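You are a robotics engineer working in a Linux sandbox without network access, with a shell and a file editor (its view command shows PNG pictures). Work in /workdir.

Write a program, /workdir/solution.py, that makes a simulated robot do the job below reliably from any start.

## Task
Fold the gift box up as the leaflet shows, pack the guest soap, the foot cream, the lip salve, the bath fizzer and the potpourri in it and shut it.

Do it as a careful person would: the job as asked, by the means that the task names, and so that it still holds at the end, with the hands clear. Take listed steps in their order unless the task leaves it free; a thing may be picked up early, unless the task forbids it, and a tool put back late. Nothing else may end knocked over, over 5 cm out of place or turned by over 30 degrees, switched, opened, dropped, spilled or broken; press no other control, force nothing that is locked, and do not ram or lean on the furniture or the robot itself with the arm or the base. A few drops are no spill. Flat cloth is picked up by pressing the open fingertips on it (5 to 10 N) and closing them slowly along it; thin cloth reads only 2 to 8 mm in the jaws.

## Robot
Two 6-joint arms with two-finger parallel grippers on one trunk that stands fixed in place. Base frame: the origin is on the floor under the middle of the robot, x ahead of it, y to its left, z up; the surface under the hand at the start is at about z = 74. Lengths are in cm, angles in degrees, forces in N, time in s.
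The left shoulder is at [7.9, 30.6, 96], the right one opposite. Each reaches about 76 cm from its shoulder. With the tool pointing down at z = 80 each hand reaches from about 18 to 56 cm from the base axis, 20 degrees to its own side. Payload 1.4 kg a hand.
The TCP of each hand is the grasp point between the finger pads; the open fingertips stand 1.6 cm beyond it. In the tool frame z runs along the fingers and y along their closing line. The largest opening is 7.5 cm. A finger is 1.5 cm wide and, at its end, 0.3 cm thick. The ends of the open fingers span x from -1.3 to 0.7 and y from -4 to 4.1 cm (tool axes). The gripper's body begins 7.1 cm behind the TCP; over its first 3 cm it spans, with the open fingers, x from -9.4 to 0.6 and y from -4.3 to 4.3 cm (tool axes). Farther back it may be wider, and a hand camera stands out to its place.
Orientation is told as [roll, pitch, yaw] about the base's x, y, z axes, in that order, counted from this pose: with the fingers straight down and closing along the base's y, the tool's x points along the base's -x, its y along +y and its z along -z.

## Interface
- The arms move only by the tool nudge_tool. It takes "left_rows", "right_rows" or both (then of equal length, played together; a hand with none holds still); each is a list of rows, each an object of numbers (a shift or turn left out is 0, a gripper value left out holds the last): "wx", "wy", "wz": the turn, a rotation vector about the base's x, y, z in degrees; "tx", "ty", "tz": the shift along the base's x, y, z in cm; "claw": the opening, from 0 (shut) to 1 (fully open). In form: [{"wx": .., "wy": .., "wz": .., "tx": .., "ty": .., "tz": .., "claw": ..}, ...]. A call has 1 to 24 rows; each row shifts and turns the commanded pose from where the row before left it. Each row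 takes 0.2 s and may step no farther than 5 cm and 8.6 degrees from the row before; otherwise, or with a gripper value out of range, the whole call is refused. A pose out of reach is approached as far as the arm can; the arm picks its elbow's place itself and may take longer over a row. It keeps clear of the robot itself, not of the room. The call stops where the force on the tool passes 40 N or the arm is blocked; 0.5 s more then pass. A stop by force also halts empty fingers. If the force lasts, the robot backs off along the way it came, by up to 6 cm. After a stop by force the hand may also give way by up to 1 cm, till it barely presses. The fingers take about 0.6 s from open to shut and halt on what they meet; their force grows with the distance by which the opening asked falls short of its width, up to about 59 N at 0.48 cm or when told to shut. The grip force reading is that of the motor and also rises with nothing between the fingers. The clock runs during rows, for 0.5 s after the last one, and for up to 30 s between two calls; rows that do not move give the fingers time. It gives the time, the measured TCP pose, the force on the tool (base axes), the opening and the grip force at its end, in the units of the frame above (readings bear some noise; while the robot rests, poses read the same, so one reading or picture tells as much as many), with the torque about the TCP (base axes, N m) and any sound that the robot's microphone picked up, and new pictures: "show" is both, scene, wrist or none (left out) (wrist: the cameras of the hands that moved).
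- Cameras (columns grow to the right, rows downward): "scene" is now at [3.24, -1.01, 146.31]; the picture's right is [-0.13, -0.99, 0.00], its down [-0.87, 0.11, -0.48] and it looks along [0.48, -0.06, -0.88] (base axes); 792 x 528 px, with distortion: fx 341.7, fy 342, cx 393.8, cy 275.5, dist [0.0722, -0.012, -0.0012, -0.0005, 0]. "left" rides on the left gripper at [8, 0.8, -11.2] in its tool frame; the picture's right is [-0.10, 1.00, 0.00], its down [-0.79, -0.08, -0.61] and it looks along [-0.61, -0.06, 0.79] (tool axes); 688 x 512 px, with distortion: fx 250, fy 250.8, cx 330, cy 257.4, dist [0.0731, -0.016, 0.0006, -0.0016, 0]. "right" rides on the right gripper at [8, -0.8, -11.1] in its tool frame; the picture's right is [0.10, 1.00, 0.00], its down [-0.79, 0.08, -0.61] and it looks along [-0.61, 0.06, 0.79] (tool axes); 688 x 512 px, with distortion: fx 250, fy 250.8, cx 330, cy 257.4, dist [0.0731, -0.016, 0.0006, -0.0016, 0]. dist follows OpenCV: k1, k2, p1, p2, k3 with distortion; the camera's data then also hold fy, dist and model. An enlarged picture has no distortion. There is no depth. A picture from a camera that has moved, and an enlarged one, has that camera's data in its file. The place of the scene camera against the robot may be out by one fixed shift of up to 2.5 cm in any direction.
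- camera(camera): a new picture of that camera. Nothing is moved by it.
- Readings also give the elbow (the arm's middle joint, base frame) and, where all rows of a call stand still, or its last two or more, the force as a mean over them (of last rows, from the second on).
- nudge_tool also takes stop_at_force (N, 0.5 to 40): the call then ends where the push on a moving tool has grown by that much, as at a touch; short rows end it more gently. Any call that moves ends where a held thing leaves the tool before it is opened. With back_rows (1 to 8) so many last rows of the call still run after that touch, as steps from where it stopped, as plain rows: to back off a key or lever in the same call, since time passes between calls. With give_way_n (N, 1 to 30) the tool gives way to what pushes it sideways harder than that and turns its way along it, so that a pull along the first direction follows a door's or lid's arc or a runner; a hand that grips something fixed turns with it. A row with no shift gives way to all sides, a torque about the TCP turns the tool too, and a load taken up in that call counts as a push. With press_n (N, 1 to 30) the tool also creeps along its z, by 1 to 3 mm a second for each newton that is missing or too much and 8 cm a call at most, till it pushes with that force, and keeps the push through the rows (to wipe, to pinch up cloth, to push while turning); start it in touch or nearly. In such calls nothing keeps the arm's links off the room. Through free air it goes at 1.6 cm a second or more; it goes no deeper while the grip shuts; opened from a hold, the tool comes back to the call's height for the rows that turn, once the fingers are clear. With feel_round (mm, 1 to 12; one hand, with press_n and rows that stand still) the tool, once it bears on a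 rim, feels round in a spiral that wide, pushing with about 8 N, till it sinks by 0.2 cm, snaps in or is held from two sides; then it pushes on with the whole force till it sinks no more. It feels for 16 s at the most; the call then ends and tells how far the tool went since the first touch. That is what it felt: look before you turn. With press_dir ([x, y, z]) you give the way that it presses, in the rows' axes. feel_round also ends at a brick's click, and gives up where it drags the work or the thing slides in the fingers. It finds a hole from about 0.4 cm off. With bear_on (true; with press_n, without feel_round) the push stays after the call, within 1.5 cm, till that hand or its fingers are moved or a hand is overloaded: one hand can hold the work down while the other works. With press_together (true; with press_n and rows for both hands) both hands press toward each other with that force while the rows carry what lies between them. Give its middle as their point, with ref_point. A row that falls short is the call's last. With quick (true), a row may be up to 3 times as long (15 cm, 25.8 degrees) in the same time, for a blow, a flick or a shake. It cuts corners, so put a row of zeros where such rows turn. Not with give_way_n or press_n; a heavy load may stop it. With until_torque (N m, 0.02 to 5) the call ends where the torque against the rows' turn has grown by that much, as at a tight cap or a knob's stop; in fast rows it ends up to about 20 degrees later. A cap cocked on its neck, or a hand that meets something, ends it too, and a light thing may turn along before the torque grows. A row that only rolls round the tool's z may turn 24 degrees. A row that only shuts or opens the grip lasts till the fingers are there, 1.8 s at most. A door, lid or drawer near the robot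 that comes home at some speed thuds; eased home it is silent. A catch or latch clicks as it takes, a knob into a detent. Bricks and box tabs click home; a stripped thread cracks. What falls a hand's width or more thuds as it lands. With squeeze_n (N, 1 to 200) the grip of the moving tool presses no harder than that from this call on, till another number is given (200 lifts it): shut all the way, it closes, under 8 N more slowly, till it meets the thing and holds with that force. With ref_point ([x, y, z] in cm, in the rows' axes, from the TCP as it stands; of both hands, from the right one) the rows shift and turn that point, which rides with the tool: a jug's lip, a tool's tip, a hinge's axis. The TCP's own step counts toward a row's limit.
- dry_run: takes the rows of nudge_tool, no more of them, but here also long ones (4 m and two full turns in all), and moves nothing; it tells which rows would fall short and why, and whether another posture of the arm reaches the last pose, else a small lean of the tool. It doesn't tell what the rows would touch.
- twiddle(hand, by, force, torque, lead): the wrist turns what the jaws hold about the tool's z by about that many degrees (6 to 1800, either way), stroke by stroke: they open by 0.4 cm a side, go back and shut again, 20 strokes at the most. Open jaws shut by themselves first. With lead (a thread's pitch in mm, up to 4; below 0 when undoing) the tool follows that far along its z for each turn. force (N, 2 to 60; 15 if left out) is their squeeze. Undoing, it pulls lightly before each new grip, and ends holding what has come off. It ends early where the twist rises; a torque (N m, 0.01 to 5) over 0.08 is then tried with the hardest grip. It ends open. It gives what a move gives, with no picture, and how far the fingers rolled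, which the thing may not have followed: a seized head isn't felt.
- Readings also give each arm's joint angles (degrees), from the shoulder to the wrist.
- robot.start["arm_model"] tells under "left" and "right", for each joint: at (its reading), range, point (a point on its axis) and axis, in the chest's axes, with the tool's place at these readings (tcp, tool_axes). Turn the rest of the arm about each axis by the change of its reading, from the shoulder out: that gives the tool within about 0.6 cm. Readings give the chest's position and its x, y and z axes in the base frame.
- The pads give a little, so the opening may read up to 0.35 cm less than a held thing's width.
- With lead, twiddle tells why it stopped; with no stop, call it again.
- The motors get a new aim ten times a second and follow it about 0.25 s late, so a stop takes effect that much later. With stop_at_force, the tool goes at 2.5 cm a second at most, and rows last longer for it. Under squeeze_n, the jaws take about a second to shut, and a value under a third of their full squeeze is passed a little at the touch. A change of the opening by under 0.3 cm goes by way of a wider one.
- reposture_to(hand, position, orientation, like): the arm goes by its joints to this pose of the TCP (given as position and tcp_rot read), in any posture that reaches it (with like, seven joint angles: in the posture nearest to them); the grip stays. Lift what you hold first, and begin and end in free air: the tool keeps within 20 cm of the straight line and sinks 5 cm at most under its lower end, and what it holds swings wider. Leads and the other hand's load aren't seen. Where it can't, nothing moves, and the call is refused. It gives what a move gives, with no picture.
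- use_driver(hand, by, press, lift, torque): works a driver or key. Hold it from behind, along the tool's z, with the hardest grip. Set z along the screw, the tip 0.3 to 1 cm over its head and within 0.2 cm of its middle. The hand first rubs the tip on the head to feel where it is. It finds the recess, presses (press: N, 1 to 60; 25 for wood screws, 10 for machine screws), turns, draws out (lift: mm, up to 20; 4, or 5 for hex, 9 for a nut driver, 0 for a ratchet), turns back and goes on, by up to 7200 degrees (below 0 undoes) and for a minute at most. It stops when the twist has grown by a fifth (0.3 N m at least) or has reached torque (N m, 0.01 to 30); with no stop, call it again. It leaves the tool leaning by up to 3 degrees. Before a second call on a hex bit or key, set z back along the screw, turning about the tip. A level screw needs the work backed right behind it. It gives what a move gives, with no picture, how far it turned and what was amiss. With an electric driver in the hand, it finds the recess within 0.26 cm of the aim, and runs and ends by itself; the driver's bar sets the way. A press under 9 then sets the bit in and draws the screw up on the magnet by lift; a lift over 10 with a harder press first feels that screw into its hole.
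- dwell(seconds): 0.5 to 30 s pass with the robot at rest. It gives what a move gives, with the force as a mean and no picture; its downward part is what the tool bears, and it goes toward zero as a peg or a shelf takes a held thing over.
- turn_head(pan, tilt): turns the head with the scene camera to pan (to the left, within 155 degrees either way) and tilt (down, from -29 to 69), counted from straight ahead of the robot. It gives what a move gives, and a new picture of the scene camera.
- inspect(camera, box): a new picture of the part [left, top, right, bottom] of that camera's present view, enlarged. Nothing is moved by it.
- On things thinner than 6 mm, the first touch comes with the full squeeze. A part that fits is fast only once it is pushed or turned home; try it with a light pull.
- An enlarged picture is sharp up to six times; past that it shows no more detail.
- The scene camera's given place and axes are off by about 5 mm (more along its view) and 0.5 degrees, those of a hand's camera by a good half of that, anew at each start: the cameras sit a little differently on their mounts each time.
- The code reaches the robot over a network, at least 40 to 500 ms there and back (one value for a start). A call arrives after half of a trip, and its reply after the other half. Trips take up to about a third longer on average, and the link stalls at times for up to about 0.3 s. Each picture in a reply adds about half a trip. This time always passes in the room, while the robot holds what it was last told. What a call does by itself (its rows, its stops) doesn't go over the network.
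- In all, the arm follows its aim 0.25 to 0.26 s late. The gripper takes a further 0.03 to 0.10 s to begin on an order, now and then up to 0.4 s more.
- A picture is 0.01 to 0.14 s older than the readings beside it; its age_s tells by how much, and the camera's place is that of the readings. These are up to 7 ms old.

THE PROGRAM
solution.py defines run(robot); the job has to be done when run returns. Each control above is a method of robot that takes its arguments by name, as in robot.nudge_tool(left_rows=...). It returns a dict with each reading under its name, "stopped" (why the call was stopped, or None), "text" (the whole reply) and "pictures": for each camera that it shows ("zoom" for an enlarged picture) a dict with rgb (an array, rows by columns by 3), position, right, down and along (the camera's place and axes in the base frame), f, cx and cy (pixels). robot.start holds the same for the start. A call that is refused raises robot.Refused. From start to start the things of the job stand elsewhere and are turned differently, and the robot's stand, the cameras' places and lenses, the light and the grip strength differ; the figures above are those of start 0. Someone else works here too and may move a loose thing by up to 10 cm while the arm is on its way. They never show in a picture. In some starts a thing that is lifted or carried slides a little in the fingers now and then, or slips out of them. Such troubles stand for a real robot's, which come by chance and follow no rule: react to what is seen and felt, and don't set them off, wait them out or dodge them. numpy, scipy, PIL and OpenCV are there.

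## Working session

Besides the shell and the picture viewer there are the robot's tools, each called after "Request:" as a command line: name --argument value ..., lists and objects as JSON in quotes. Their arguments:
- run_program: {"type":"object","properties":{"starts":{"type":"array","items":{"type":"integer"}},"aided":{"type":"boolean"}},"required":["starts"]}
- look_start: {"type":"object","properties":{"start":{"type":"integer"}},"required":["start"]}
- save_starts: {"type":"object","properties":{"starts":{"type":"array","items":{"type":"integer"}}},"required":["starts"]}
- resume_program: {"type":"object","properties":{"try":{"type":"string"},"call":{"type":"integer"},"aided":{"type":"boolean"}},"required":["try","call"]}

Start 0 reads:
time: 0.0
left_position: [30.62, 39.03, 99.6]
left_tcp_rot: [0.7, 0.1, 0.2]
left_force: [0.2, -0.6, 0.5]
left_ft_torque: [0.0, 0.01, 0.01]
left_grip_width: 7.51
left_grasp_force: 0.0
left_joint angles: [-16.9, 6.9, 0.0, 93.7, 79.3, 90.7, -16.7]
left_elbow: [10.89, 31.49, 122.2]
right_position: [32.19, -34.03, 95.15]
right_tcp_rot: [0.3, -0.3, 0.6]
right_force: [-0.2, 0.6, 0.4]
right_ft_torque: [0.01, 0.02, -0.01]
right_grip_width: 7.51
right_grasp_force: 0.0
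right_joint angles: [-7.6, 8.0, 0.0, 102.4, 69.3, 89.6, -8.2]
right_elbow: [11.61, -30.79, 122.1]
chest position: [-0.01, -0.01, 96.01]
chest axes: [[1.0, -0.0002, 0.0], [0.0002, 1.0, 0.0], [0.0, 0.0, 1.0]]
head pan, tilt: [-7.3, 61.2]
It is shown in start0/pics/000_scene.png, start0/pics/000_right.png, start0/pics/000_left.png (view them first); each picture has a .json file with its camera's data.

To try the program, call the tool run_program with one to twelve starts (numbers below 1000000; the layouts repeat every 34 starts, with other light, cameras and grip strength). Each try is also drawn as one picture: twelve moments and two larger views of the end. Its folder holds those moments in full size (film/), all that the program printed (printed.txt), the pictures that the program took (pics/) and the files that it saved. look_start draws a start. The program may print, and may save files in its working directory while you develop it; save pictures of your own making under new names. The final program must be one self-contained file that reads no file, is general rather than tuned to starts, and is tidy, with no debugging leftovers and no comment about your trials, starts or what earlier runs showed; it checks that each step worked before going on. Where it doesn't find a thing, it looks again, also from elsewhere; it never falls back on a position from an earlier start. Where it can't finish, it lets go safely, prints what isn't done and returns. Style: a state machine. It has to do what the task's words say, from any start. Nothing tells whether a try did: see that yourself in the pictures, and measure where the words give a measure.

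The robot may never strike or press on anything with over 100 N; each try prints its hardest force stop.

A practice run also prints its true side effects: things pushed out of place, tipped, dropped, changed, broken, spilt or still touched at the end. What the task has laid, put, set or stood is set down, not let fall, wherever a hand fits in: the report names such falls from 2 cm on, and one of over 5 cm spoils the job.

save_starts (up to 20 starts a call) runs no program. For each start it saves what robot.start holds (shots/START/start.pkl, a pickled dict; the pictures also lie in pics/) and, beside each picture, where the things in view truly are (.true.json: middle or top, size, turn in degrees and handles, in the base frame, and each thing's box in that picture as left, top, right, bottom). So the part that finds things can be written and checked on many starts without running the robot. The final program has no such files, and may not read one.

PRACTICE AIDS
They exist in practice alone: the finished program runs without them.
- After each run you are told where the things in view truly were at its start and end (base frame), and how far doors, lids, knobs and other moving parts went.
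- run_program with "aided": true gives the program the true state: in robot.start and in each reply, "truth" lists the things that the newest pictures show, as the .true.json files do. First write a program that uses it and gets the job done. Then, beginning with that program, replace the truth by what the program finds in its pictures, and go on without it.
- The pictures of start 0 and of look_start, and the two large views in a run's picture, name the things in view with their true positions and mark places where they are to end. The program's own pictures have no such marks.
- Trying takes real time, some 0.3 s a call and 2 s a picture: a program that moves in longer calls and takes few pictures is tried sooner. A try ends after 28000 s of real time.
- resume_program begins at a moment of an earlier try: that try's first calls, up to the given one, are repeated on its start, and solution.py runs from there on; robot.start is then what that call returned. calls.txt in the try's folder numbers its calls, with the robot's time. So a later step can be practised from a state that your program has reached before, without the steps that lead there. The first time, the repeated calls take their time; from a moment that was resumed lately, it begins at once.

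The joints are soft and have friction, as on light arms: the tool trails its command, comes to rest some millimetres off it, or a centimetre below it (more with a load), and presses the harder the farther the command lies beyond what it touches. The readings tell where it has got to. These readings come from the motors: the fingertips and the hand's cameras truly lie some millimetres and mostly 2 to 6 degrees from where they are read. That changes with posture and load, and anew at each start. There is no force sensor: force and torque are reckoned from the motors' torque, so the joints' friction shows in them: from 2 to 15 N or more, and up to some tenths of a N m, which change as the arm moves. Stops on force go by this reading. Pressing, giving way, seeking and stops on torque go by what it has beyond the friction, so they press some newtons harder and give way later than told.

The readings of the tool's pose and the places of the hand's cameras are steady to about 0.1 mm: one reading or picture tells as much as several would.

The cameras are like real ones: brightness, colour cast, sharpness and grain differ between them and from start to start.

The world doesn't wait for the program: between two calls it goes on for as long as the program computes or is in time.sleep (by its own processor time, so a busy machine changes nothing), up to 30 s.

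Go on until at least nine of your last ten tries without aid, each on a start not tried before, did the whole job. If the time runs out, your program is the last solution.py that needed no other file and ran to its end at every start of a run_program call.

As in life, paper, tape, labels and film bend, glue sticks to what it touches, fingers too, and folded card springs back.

```bash
cd /workdir; ls -laR . | head -50; cat start0/pics/*.json; nproc; free -g; python3 -V
```

```text
.:
total 16
drwxr-xr-x  4 agent agent 4096 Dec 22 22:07 .
drwxr-xr-x 22 root  root  4096 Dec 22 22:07 ..
drwxr-xr-x  2 agent agent 4096 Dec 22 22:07 pics
drwxr-xr-x  3 agent agent 4096 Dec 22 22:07 start0

./pics:
total 8
drwxr-xr-x 2 agent agent 4096 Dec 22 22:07 .
drwxr-xr-x 4 agent agent 4096 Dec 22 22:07 ..

./start0:
total 12
drwxr-xr-x 3 agent agent 4096 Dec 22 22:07 .
drwxr-xr-x 4 agent agent 4096 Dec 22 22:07 ..
drwxr-xr-x 2 agent agent 4096 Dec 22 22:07 pics

./start0/pics:
total 1452
drwxr-xr-x 2 agent agent   4096 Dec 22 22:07 .
drwxr-xr-x 3 agent agent   4096 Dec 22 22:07 ..
-rw-r--r-- 1 agent agent    275 Jan  1  1970 000_left.json
-rw-r--r-- 1 agent agent 379568 Jan  1  1970 000_left.png
-rw-r--r-- 1 agent agent    274 Jan  1  1970 000_right.json
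-rw-r--r-- 1 agent agent 465799 Jan  1  1970 000_right.png
-rw-r--r-- 1 agent agent    275 Jan  1  1970 000_scene.json
-rw-r--r-- 1 agent agent 614539 Jan  1  1970 000_scene.png
{"position": [22.56, 39.56, 110.81], "right": [0.0937, 0.9955, 0.0128], "down": [0.7879, -0.0819, 0.6102], "along": [0.6085, -0.0471, -0.7921], "f": 250.0, "cx": 330.0, "cy": 257.4, "fy": 250.8, "dist": [0.0731, -0.016, 0.0006, -0.0016, 0], "model": "radial", "age_s": 0.041}{"position": [24.14, -35.01, 106.21], "right": [-0.1086, 0.9941, 0.0051], "down": [0.7817, 0.0822, 0.6182], "along": [0.6141, 0.0711, -0.786], "f": 250.0, "cx": 330.0, "cy": 257.4, "fy": 250.8, "dist": [0.0731, -0.016, 0.0006, -0.0016, 0], "model": "radial", "age_s": 0.019}{"position": [3.24, -1.01, 146.31], "right": [-0.1275, -0.9918, 0.0], "down": [-0.8692, 0.1118, -0.4817], "along": [0.4778, -0.0614, -0.8763], "f": 341.7, "cx": 393.8, "cy": 275.5, "fy": 342.0, "dist": [0.0722, -0.012, -0.0012, -0.0005, 0], "model": "radial", "age_s": 0.043}2
               total        used        free      shared  buff/cache   available
Mem:               3           0           3           0           0           3
Swap:              0           0           0
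Python 3.13.15
```

View /workdir/start0/pics/000_scene.png

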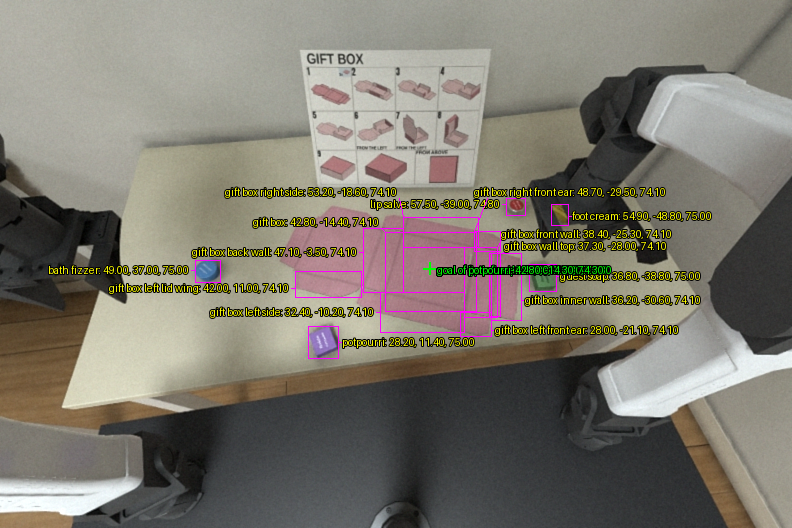

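View /workdir/start0/pics/000_right.png

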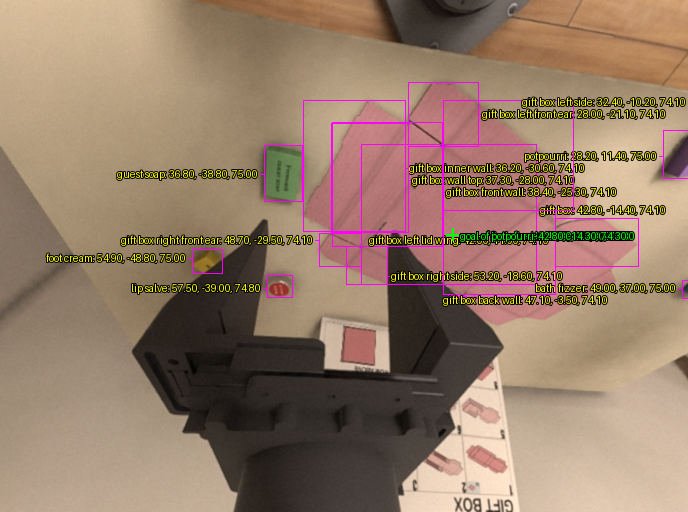

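View /workdir/start0/pics/000_left.png

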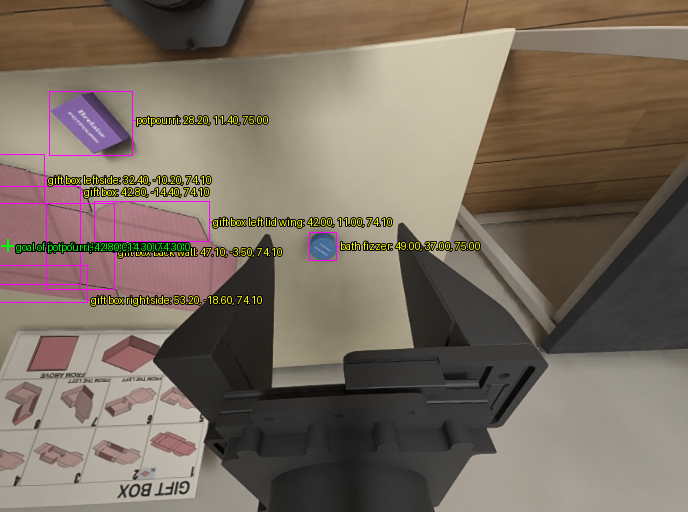

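```bash
cd /workdir; cat > solution.py <<'E'
from PIL import Image
def run(robot):
    print({k:v for k,v in robot.start.items() if k not in('pictures',)})
    def z(name,cam,box):
        r=robot.inspect(camera=cam,box=box)
        Image.fromarray(r['pictures']['zoom']['rgb']).save(name+'.png')
        print(r['text'], {k:v for k,v in r['pictures']['zoom'].items() if k!='rgb'})
    z('leaf','scene',[290,40,510,190])
    z('l1','scene',[300,60,400,112])
    z('l2','scene',[390,60,490,112])
    z('l3','scene',[300,105,400,155])
    z('l4','scene',[390,105,490,155])
    z('l5','scene',[305,140,480,190])
    z('blank','scene',[270,185,540,360])
E
```

```text
(no output)
```

Request:
run_program --starts '[0]' --aided true

```text
start 0: the program ran to its end; ended at 3 s after 7 calls; force stops 0; side effects: none; picture: runs/001_start0/film.png
truly, at the start (base frame, cm): gift box middle [42.8, -14.4, 74.1], turned -22.0 degrees; guest soap middle [36.8, -38.8, 75.0], turned -4.0 degrees; gift box inside top [42.8, -14.3, 74.3], turned -22.0 degrees; foot cream middle [54.9, -48.8, 75.0], turned -142.0 degrees; lip salve middle [57.5, -39.0, 74.8], turned -171.0 degrees; bath fizzer middle [49.0, 37.0, 75.0], turned 44.0 degrees; potpourri middle [28.2, 11.4, 75.0], turned 17.0 degrees; gift box inner wall middle [36.2, -30.6, 74.1], turned to 0.0 degrees (shut 90.0, open 0.0); gift box wall top middle [37.3, -28.0, 74.1], turned to -0.0 degrees (shut 90.0, open 0.0); gift box front wall middle [38.4, -25.3, 74.1], turned to -0.0 degrees (shut 90.0, open 0.0); gift box left front ear middle [28.0, -21.1, 74.1], turned to -0.0 degrees (shut 90.0, open 0.0); gift box right front ear middle [48.7, -29.5, 74.1], turned to -0.0 degrees (shut 90.0, open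 0.0); gift box left side middle [32.4, -10.2, 74.1], turned to 0.0 degrees (shut 90.0, open 0.0); gift box right side middle [53.2, -18.6, 74.1], turned to 0.0 degrees (shut 90.0, open 0.0); gift box left lid wing middle [42.0, 11.0, 74.1], turned to 0.0 degrees (shut 90.0, open 0.0); gift box back wall middle [47.1, -3.5, 74.1], turned to -0.0 degrees (shut 90.0, open 0.0)
truly, at the end (base frame, cm): gift box middle [42.8, -14.4, 74.1], turned -22.0 degrees; guest soap middle [36.8, -38.8, 75.0], turned -4.0 degrees; gift box inside top [42.8, -14.3, 74.3], turned -22.0 degrees; foot cream middle [54.9, -48.8, 75.0], turned -142.0 degrees; lip salve middle [57.5, -39.0, 74.8], turned -171.0 degrees; bath fizzer middle [49.0, 37.0, 75.0], turned 44.0 degrees; potpourri middle [28.2, 11.4, 75.0], turned 17.0 degrees; gift box inner wall middle [36.2, -30.6, 74.1], turned to 0.0 degrees (shut 90.0, open 0.0); gift box wall top middle [37.3, -28.0, 74.1], turned to -0.0 degrees (shut 90.0, open 0.0); gift box front wall middle [38.4, -25.3, 74.1], turned to -0.0 degrees (shut 90.0, open 0.0); gift box left front ear middle [28.0, -21.1, 74.1], turned to -0.0 degrees (shut 90.0, open 0.0); gift box right front ear middle [48.7, -29.5, 74.1], turned to -0.0 degrees (shut 90.0, open 0.0); gift box left side middle [32.4, -10.2, 74.1], turned to 0.0 degrees (shut 90.0, open 0.0); gift box right side middle [53.2, -18.6, 74.1], turned to 0.0 degrees (shut 90.0, open 0.0); gift box left lid wing middle [42.0, 11.0, 74.1], turned to 0.0 degrees (shut 90.0, open 0.0); gift box back wall middle [47.1, -3.5, 74.1], turned to -0.0 degrees (shut 90.0, open 0.0)
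truly, parts that move: gift box inner wall turns from 90 (shut) to 0 (open) degrees: 0 at the start, 0 to 0 on the way, 0 at the end; gift box wall top turns from 90 (shut) to 0 (open) degrees: -0 at the start, -0 to -0 on the way, -0 at the end; gift box front wall turns from 90 (shut) to 0 (open) degrees: -0 at the start, -0 to -0 on the way, -0 at the end; gift box left front ear turns from 90 (shut) to 0 (open) degrees: -0 at the start, -0 to -0 on the way, -0 at the end; gift box right front ear turns from 90 (shut) to 0 (open) degrees: -0 at the start, -0 to -0 on the way, -0 at the end; gift box left side turns from 90 (shut) to 0 (open) degrees: 0 at the start, 0 to 0 on the way, 0 at the end; gift box right side turns from 90 (shut) to 0 (open) degrees: 0 at the start, 0 to 0 on the way, 0 at the end; gift box left lid wing turns from 90 (shut) to 0 (open) degrees: 0 at the start, 0 to 0 on the way, 0 at the end
0, 118.0]], 'point': [[6.0, -30.0, -4.09], [7.98, -30.26, 0.0], [7.98, -30.26, 0.0], [11.63, -30.75, 26.14], [36.47, -34.06, 23.2], [40.42, -34.59, 15.82], [36.53, -34.05, 12.27]], 'axis': [[0.0, 0.0, 1.0], [0.1323, 0.9912, 0.0], [0.0, 0.0, 0.0], [0.1323, 0.9912, 0.0], [0.1323, 0.9912, 0.0], [-0.9912, 0.1323, -0.0052], [0.006, 0.0058, -1.0]], 'slides': [False, False, False, False, False, False, False], 'tcp': [32.2, -34.02, -0.85], 'tool_axes': [[-0.9999, -0.0111, -0.0061], [-0.0111, 0.9999, 0.0057], [0.006, 0.0058, -1.0]]}}}
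3.64 times; it has an f, cx and cy of its own {'position': array([  3.24,  -1.01, 146.31]), 'right': array([-0.1273, -0.9919,  0.    ]), 'down': array([-0.8692,  0.1116, -0.4817]), 'along': array([ 0.4778, -0.0613, -0.8763]), 'f': 1245.3, 'cx': 373.7, 'cy': 830.9, 'age_s': 0.043}
8.09 times; it has an f, cx and cy of its own {'position': array([  3.24,  -1.01, 146.31]), 'right': array([-0.1273, -0.9919,  0.    ]), 'down': array([-0.8692,  0.1116, -0.4817]), 'along': array([ 0.4778, -0.0613, -0.8763]), 'f': 2762.7, 'cx': 742.2, 'cy': 1754.7, 'age_s': 0.027}
8.09 times; it has an f, cx and cy of its own {'position': array([  3.24,  -1.01, 146.31]), 'right': array([-0.1273, -0.9919,  0.    ]), 'down': array([-0.8692,  0.1116, -0.4817]), 'along': array([ 0.4778, -0.0613, -0.8763]), 'f': 2762.7, 'cx': 29.9, 'cy': 1754.7, 'age_s': 0.041}
8.04 times; it has an f, cx and cy of its own {'position': array([  3.24,  -1.01, 146.31]), 'right': array([-0.1273, -0.9919,  0.    ]), 'down': array([-0.8692,  0.1116, -0.4817]), 'along': array([ 0.4778, -0.0613, -0.8763]), 'f': 2746.9, 'cx': 742.6, 'cy': 1410.5, 'age_s': 0.048}
8.03 times; it has an f, cx and cy of its own {'position': array([  3.24,  -1.01, 146.31]), 'right': array([-0.1273, -0.9919,  0.    ]), 'down': array([-0.8692,  0.1116, -0.4817]), 'along': array([ 0.4778, -0.0613, -0.8763]), 'f': 2744.7, 'cx': 29.8, 'cy': 1409.9, 'age_s': 0.052}
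4.57 times; it has an f, cx and cy of its own {'position': array([  3.24,  -1.01, 146.31]), 'right': array([-0.1273, -0.9919,  0.    ]), 'down': array([-0.8692,  0.1116, -0.4817]), 'along': array([ 0.4778, -0.0613, -0.8763]), 'f': 1560.9, 'cx': 401.6, 'cy': 760.3, 'age_s': 0.036}
2.97 times; it has an f, cx and cy of its own {'position': array([  3.24,  -1.01, 146.31]), 'right': array([-0.1273, -0.9919,  0.    ]), 'down': array([-0.8692,  0.1116, -0.4817]), 'along': array([ 0.4778, -0.0613, -0.8763]), 'f': 1013.4, 'cx': 363.5, 'cy': 270.2, 'age_s': 0.03}
```

Request:
save_starts --starts '[0,1,2,3,4,5,6,7,8,9,10,11,12,13,14,15,16,17,18,19]'

```text
shots/0: start.pkl, pics/000_scene.true.json, pics/000_right.true.json, pics/000_left.true.json
shots/1: start.pkl, pics/000_scene.true.json, pics/000_right.true.json, pics/000_left.true.json
shots/2: start.pkl, pics/000_scene.true.json, pics/000_right.true.json, pics/000_left.true.json
shots/3: start.pkl, pics/000_scene.true.json, pics/000_right.true.json, pics/000_left.true.json
shots/4: start.pkl, pics/000_scene.true.json, pics/000_right.true.json, pics/000_left.true.json
shots/5: start.pkl, pics/000_scene.true.json, pics/000_right.true.json, pics/000_left.true.json
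shots/6: start.pkl, pics/000_scene.true.json, pics/000_right.true.json, pics/000_left.true.json
shots/7: start.pkl, pics/000_scene.true.json, pics/000_right.true.json, pics/000_left.true.json
shots/8: start.pkl, pics/000_scene.true.json, pics/000_right.true.json, pics/000_left.true.json
shots/9: start.pkl, pics/000_scene.true.json, pics/000_right.true.json, pics/000_left.true.json
shots/10: start.pkl, pics/000_scene.true.json, pics/000_right.true.json, pics/000_left.true.json
shots/11: start.pkl, pics/000_scene.true.json, pics/000_right.true.json, pics/000_left.true.json
shots/12: start.pkl, pics/000_scene.true.json, pics/000_right.true.json, pics/000_left.true.json
shots/13: start.pkl, pics/000_scene.true.json, pics/000_right.true.json, pics/000_left.true.json
shots/14: start.pkl, pics/000_scene.true.json, pics/000_right.true.json, pics/000_left.true.json
shots/15: start.pkl, pics/000_scene.true.json, pics/000_right.true.json, pics/000_left.true.json
shots/16: start.pkl, pics/000_scene.true.json, pics/000_right.true.json, pics/000_left.true.json
shots/17: start.pkl, pics/000_scene.true.json, pics/000_right.true.json, pics/000_left.true.json
shots/18: start.pkl, pics/000_scene.true.json, pics/000_right.true.json, pics/000_left.true.json
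shots/19: start.pkl, pics/000_scene.true.json, pics/000_right.true.json, pics/000_left.true.json
```

```bash
cd /workdir; find runs shots/0 | head -60; cat runs/001_start0/printed.txt | head -c 12000; echo; cat runs/001_start0/calls.txt; cat shots/0/pics/000_scene.true.json
```

```text
runs
runs/001_start0
runs/001_start0/l1.png
runs/001_start0/film
runs/001_start0/film/01_0s.png
runs/001_start0/film/03_0s.png
runs/001_start0/film/11_3s.png
runs/001_start0/film/07_3s.png
runs/001_start0/film/10_3s.png
runs/001_start0/film/06_3s.png
runs/001_start0/film/02_0s.png
runs/001_start0/film/09_3s.png
runs/001_start0/film/00_0s.png
runs/001_start0/film/04_0s.png
runs/001_start0/film/08_3s.png
runs/001_start0/film/05_0s.png
runs/001_start0/calls.txt
runs/001_start0/leaf.png
runs/001_start0/solution.py
runs/001_start0/l2.png
runs/001_start0/l3.png
runs/001_start0/blank.png
runs/001_start0/printed.txt
runs/001_start0/l4.png
runs/001_start0/pics
runs/001_start0/pics/007_zoom.json
runs/001_start0/pics/004_zoom.png
runs/001_start0/pics/000_scene.png
runs/001_start0/pics/003_zoom.json
runs/001_start0/pics/005_zoom.png
runs/001_start0/pics/000_left.json
runs/001_start0/pics/000_left.png
runs/001_start0/pics/002_zoom.json
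runs/001_start0/pics/000_scene.json
runs/001_start0/pics/007_zoom.png
runs/001_start0/pics/000_right.png
runs/001_start0/pics/001_zoom.png
runs/001_start0/pics/001_zoom.json
runs/001_start0/pics/006_zoom.json
runs/001_start0/pics/006_zoom.png
runs/001_start0/pics/004_zoom.json
runs/001_start0/pics/003_zoom.png
runs/001_start0/pics/002_zoom.png
runs/001_start0/pics/005_zoom.json
runs/001_start0/pics/000_right.json
runs/001_start0/l5.png
runs/001_start0/film.png
shots/0
shots/0/start.pkl
shots/0/pics
shots/0/pics/000_scene.png
shots/0/pics/000_left.json
shots/0/pics/000_left.png
shots/0/pics/000_scene.json
shots/0/pics/000_scene.true.json
shots/0/pics/000_right.true.json
shots/0/pics/000_right.png
shots/0/pics/000_left.true.json
shots/0/pics/000_right.json
{'stopped': None, 'text': 'time: 0.0\nleft_position: [30.62, 39.03, 99.6]\nleft_tcp_rot: [0.7, 0.1, 0.2]\nleft_force: [0.2, -0.6, 0.5]\nleft_ft_torque: [0.0, 0.01, 0.01]\nleft_grip_width: 7.51\nleft_grasp_force: 0.0\nleft_joint angles: [-16.9, 6.9, 0.0, 93.7, 79.3, 90.7, -16.7]\nleft_elbow: [10.89, 31.49, 122.2]\nright_position: [32.19, -34.03, 95.15]\nright_tcp_rot: [0.3, -0.3, 0.6]\nright_force: [-0.2, 0.6, 0.4]\nright_ft_torque: [0.01, 0.02, -0.01]\nright_grip_width: 7.51\nright_grasp_force: 0.0\nright_joint angles: [-7.6, 8.0, 0.0, 102.4, 69.3, 89.6, -8.2]\nright_elbow: [11.61, -30.79, 122.1]\nchest position: [-0.01, -0.01, 96.01]\nchest axes: [[1.0, -0.0002, 0.0], [0.0002, 1.0, 0.0], [0.0, 0.0, 1.0]]\nhead pan, tilt: [-7.3, 61.2]', 'time': 0.0, 'left_position': [30.62, 39.03, 99.6], 'left_tcp_rot': [0.7, 0.1, 0.2], 'left_force': [0.2, -0.6, 0.5], 'left_ft_torque': [0.0, 0.01, 0.01], 'left_grip_width': 7.51, 'left_grasp_force': 0.0, 'left_joint angles': [-16.9, 6.9, 0.0, 93.7, 79.3, 90.7, -16.7], 'left_elbow': [10.89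, 31.49, 122.2], 'right_position': [32.19, -34.03, 95.15], 'right_tcp_rot': [0.3, -0.3, 0.6], 'right_force': [-0.2, 0.6, 0.4], 'right_ft_torque': [0.01, 0.02, -0.01], 'right_grip_width': 7.51, 'right_grasp_force': 0.0, 'right_joint angles': [-7.6, 8.0, 0.0, 102.4, 69.3, 89.6, -8.2], 'right_elbow': [11.61, -30.79, 122.1], 'chest position': [-0.01, -0.01, 96.01], 'chest axes': [[1.0, -0.0002, 0.0], [0.0002, 1.0, 0.0], [0.0, 0.0, 1.0]], 'head pan, tilt': [-7.3, 61.2], 'truth': [{'name': 'gift box', 'centre': [42.8, -14.4, 74.1], 'size': [17.3, 18.3, 0.3], 'yaw': -22.0, 'tilt': 0, 'foot_top_z': [74.0, 74.3]}, {'name': 'guest soap', 'centre': [36.8, -38.8, 75.0], 'size': [5.8, 4.0, 2.0], 'yaw': -4.0, 'tilt': 0, 'foot_top_z': [74.0, 76.0]}, {'name': 'gift box inside', 'top': [42.8, -14.3, 74.3], 'size': [14.6, 14.6], 'yaw': -22.0}, {'name': 'foot cream', 'centre': [54.9, -48.8, 75.0], 'size': [7.8, 3.0, 2.0], 'yaw': -142.0, 'tilt': 0, 'foot_top_z': [74.0, 76.0]}, {'name': 'lip salve', 'centre': [57.5, -39.0, 74.8], 'size': [4.2, 4.2, 1.7], 'yaw': -171.0, 'tilt': 0, 'foot_top_z': [74.0, 75.7]}, {'name': 'bath fizzer', 'centre': [49.0, 37.0, 75.0], 'size': [4.8, 4.8, 2.0], 'yaw': 44.0, 'tilt': 0, 'foot_top_z': [74.0, 76.0]}, {'name': 'potpourri', 'centre': [28.2, 11.4, 75.0], 'size': [5.0, 4.5, 2.0], 'yaw': 17.0, 'tilt': 0, 'foot_top_z': [74.0, 76.0]}, {'name': 'gift box inner wall', 'centre': [36.2, -30.6, 74.1], 'handles': [[35.6, -32.2, 74.1]], 'moves': 'turns', 'axis': [-0.93, 0.37, 0.0], 'pivot': [37.2, -28.3, 74.1], 'now': 0.0, 'shut_open': [90.0, 0.0]}, {'name': 'gift box wall top', 'centre': [37.3, -28.0, 74.1], 'moves': 'turns', 'axis': [-0.93, 0.37, 0.0], 'pivot': [37.4, -27.6, 74.1], 'now': -0.0, 'shut_open': [90.0, 0.0]}, {'name': 'gift box front wall', 'centre': [38.4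, -25.3, 74.1], 'moves': 'turns', 'axis': [-0.93, 0.37, 0.0], 'pivot': [39.3, -22.9, 74.1], 'now': -0.0, 'shut_open': [90.0, 0.0]}, {'name': 'gift box left front ear', 'centre': [28.0, -21.1, 74.1], 'handles': [[28.1, -23.6, 74.1]], 'moves': 'turns', 'axis': [-0.93, 0.37, 0.0], 'pivot': [29.0, -18.4, 74.1], 'now': -0.0, 'shut_open': [90.0, 0.0]}, {'name': 'gift box right front ear', 'centre': [48.7, -29.5, 74.1], 'handles': [[47.5, -31.5, 74.1]], 'moves': 'turns', 'axis': [-0.93, 0.37, 0.0], 'pivot': [49.9, -26.8, 74.1], 'now': -0.0, 'shut_open': [90.0, 0.0]}, {'name': 'gift box left side', 'centre': [32.4, -10.2, 74.1], 'moves': 'turns', 'axis': [0.37, 0.93, 0.0], 'pivot': [34.7, -11.2, 74.1], 'now': 0.0, 'shut_open': [90.0, 0.0]}, {'name': 'gift box right side', 'centre': [53.2, -18.6, 74.1], 'moves': 'turns', 'axis': [-0.37, -0.93, 0.0], 'pivot': [50.8, -17.7, 74.1], 'now': 0.0, 'shut_open': [90.0, 0.0]}, {'name': 'gift box left lid wing', 'centre': [42.0, 11.0, 74.1], 'handles': [[41.1, 12.6, 74.1]], 'moves': 'turns', 'axis': [0.37, 0.93, 0.0], 'pivot': [43.7, 9.9, 74.1], 'now': 0.0, 'shut_open': [90.0, 0.0]}, {'name': 'gift box back wall', 'centre': [47.1, -3.5, 74.1], 'moves': 'turns', 'axis': [0.93, -0.37, 0.0], 'pivot': [46.2, -5.9, 74.1], 'now': -0.0, 'shut_open': [90.0, 0.0]}], 'arm_model': {'left': {'at': [-16.9, 6.86, 0.0, 93.72, 79.33, 90.74, -16.66], 'range': [[-148.0, 173.0], [-88.0, 118.0], [0.0, 0.0], [2.0, 175.0], [-88.0, 88.0], [2.0, 178.0], [-118.0, 118.0]], 'point': [[6.0, 30.0, -4.09], [7.91, 30.58, 0.0], [7.91, 30.58, 0.0], [10.93, 31.5, 26.21], [35.03, 38.82, 27.61], [38.82, 39.97, 20.22], [35.03, 38.87, 16.68]], 'axis': [[0.0, 0.0, -1.0], [-0.2907, 0.9568, 0.0], [0.0, 0.0, 0.0], [-0.2907, 0.9568, 0.0], [-0.2907, 0.9568, 0.0], [0.9568, 0.2907, 0.0017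], [0.0021, -0.0128, 0.9999]], 'slides': [False, False, False, False, False, False, False], 'tcp': [30.6, 39.02, 3.59], 'tool_axes': [[-1.0, -0.0042, 0.0021], [-0.0042, 0.9999, 0.0128], [-0.0021, 0.0128, -0.9999]]}, 'right': {'at': [-7.6, 8.02, 0.0, 102.43, 69.26, 89.62, -8.24], 'range': [[-148.0, 173.0], [-88.0, 118.0], [0.0, 0.0], [2.0, 175.0], [-88.0, 88.0], [2.0, 178.0], [-118.0, 118.0]], 'point': [[6.0, -30.0, -4.09], [7.98, -30.26, 0.0], [7.98, -30.26, 0.0], [11.63, -30.75, 26.14], [36.47, -34.06, 23.2], [40.42, -34.59, 15.82], [36.53, -34.05, 12.27]], 'axis': [[0.0, 0.0, 1.0], [0.1323, 0.9912, 0.0], [0.0, 0.0, 0.0], [0.1323, 0.9912, 0.0], [0.1323, 0.9912, 0.0], [-0.9912, 0.1323, -0.0052], [0.006, 0.0058, -1.0]], 'slides': [False, False, False, False, False, False, False], 'tcp': [32.2, -34.02, -0.85], 'tool_axes': [[-0.9999, -0.0111, -0.0061], [-0.0111, 0.9999, 0.0057], [0.006, 0.0058, -1.0]]}}}
3.64 times; it has an f, cx and cy of its own {'position': array([  3.24,  -1.01, 146.31]), 'right': array([-0.1273, -0.9919,  0.    ]), 'down': array([-0.8692,  0.1116, -0.4817]), 'along': array([ 0.4778, -0.0613, -0.8763]), 'f': 1245.3, 'cx': 373.7, 'cy': 830.9, 'age_s': 0.043}
8.09 times; it has an f, cx and cy of its own {'position': array([  3.24,  -1.01, 146.31]), 'right': array([-0.1273, -0.9919,  0.    ]), 'down': array([-0.8692,  0.1116, -0.4817]), 'along': array([ 0.4778, -0.0613, -0.8763]), 'f': 2762.7, 'cx': 742.2, 'cy': 1754.7, 'age_s': 0.027}
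8.09 times; it has an f, cx and cy of its own {'position': array([  3.24,  -1.01, 146.31]), 'right': array([-0.1273, -0.9919,  0.    ]), 'down': array([-0.8692,  0.1116, -0.4817]), 'along': array([ 0.4778, -0.0613, -0.8763]), 'f': 2762.7, 'cx': 29.9, 'cy': 1754.7, 'age_s': 0.041}
8.04 times; it has an f, cx and cy of its own {'position': array([  3.24,  -1.01, 146.31]), 'right': array([-0.1273, -0.9919,  0.    ]), 'down': array([-0.8692,  0.1116, -0.4817]), 'along': array([ 0.4778, -0.0613, -0.8763]), 'f': 2746.9, 'cx': 742.6, 'cy': 1410.5, 'age_s': 0.048}
8.03 times; it has an f, cx and cy of its own {'position': array([  3.24,  -1.01, 146.31]), 'right': array([-0.1273, -0.9919,  0.    ]), 'down': array([-0.8692,  0.1116, -0.4817]), 'along': array([ 0.4778, -0.0613, -0.8763]), 'f': 2744.7, 'cx': 29.8, 'cy': 1409.9, 'age_s': 0.052}
4.57 times; it has an f, cx and cy of its own {'position': array([  3.24,  -1.01, 146.31]), 'right': array([-0.1273, -0.9919,  0.    ]), 'down': array([-0.8692,  0.1116, -0.4817]), 'along': array([ 0.4778, -0.0613, -0.8763]), 'f': 1560.9, 'cx': 401.6, 'cy': 760.3, 'age_s': 0.036}
2.97 times; it has an f, cx and cy of its own {'position': array([  3.24,  -1.01, 146.31]), 'right': array([-0.1273, -0.9919,  0.    ]), 'down': array([-0.8692,  0.1116, -0.4817]), 'along': array([ 0.4778, -0.0613, -0.8763]), 'f': 1013.4, 'cx': 363.5, 'cy': 270.2, 'age_s': 0.03}

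1 0.1 s inspect
2 0.6 s inspect
3 1.0 s inspect
4 1.5 s inspect
5 1.9 s inspect
6 2.4 s inspect
7 2.9 s inspect
{"time_s": 0.0, "things": [{"name": "gift box", "centre": [42.8, -14.4, 74.1], "size": [17.3, 18.3, 0.3], "yaw": -22.0, "tilt": 0, "foot_top_z": [74.0, 74.3], "box": [385, 232, 476, 311]}, {"name": "guest soap", "centre": [36.8, -38.8, 75.0], "size": [5.8, 4.0, 2.0], "yaw": -4.0, "tilt": 0, "foot_top_z": [74.0, 76.0], "box": [529, 264, 556, 291]}, {"name": "gift box inside", "top": [42.8, -14.3, 74.3], "size": [14.6, 14.6], "yaw": -22.0}, {"name": "foot cream", "centre": [54.9, -48.8, 75.0], "size": [7.8, 3.0, 2.0], "yaw": -142.0, "tilt": 0, "foot_top_z": [74.0, 76.0], "box": [551, 204, 568, 225]}, {"name": "lip salve", "centre": [57.5, -39.0, 74.8], "size": [4.2, 4.2, 1.7], "yaw": -171.0, "tilt": 0, "foot_top_z": [74.0, 75.7], "box": [506, 198, 525, 215]}, {"name": "bath fizzer", "centre": [49.0, 37.0, 75.0], "size": [4.8, 4.8, 2.0], "yaw": 44.0, "tilt": 0, "foot_top_z": [74.0, 76.0], "box": [195, 260, 220, 282]}, {"name": "potpourri", "centre": [28.2, 11.4, 75.0], "size": [5.0, 4.5, 2.0], "yaw": 17.0, "tilt": 0, "foot_top_z": [74.0, 76.0], "box": [308, 326, 338, 358]}, {"name": "gift box inner wall", "centre": [36.2, -30.6, 74.1], "handles": [[35.6, -32.2, 74.1]], "moves": "turns", "axis": [-0.93, 0.37, 0.0], "pivot": [37.2, -28.3, 74.1], "now": 0.0, "shut_open": [90.0, 0.0], "box": [491, 253, 521, 320]}, {"name": "gift box wall top", "centre": [37.3, -28.0, 74.1], "moves": "turns", "axis": [-0.93, 0.37, 0.0], "pivot": [37.4, -27.6, 74.1], "now": -0.0, "shut_open": [90.0, 0.0], "box": [489, 253, 500, 316]}, {"name": "gift box front wall", "centre": [38.4, -25.3, 74.1], "moves": "turns", "axis": [-0.93, 0.37, 0.0], "pivot": [39.3, -22.9, 74.1], "now": -0.0, "shut_open":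 [90.0, 0.0], "box": [464, 247, 497, 317]}, {"name": "gift box left front ear", "centre": [28.0, -21.1, 74.1], "handles": [[28.1, -23.6, 74.1]], "moves": "turns", "axis": [-0.93, 0.37, 0.0], "pivot": [29.0, -18.4, 74.1], "now": -0.0, "shut_open": [90.0, 0.0], "box": [460, 312, 491, 336]}, {"name": "gift box right front ear", "centre": [48.7, -29.5, 74.1], "handles": [[47.5, -31.5, 74.1]], "moves": "turns", "axis": [-0.93, 0.37, 0.0], "pivot": [49.9, -26.8, 74.1], "now": -0.0, "shut_open": [90.0, 0.0], "box": [474, 231, 500, 251]}, {"name": "gift box left side", "centre": [32.4, -10.2, 74.1], "moves": "turns", "axis": [0.37, 0.93, 0.0], "pivot": [34.7, -11.2, 74.1], "now": 0.0, "shut_open": [90.0, 0.0], "box": [380, 292, 464, 332]}, {"name": "gift box right side", "centre": [53.2, -18.6, 74.1], "moves": "turns", "axis": [-0.37, -0.93, 0.0], "pivot": [50.8, -17.7, 74.1], "now": 0.0, "shut_open": [90.0, 0.0], "box": [403, 217, 478, 247]}, {"name": "gift box left lid wing", "centre": [42.0, 11.0, 74.1], "handles": [[41.1, 12.6, 74.1]], "moves": "turns", "axis": [0.37, 0.93, 0.0], "pivot": [43.7, 9.9, 74.1], "now": 0.0, "shut_open": [90.0, 0.0], "box": [295, 271, 361, 297]}, {"name": "gift box back wall", "centre": [47.1, -3.5, 74.1], "moves": "turns", "axis": [0.93, -0.37, 0.0], "pivot": [46.2, -5.9, 74.1], "now": -0.0, "shut_open": [90.0, 0.0], "box": [363, 228, 403, 292]}]}
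```

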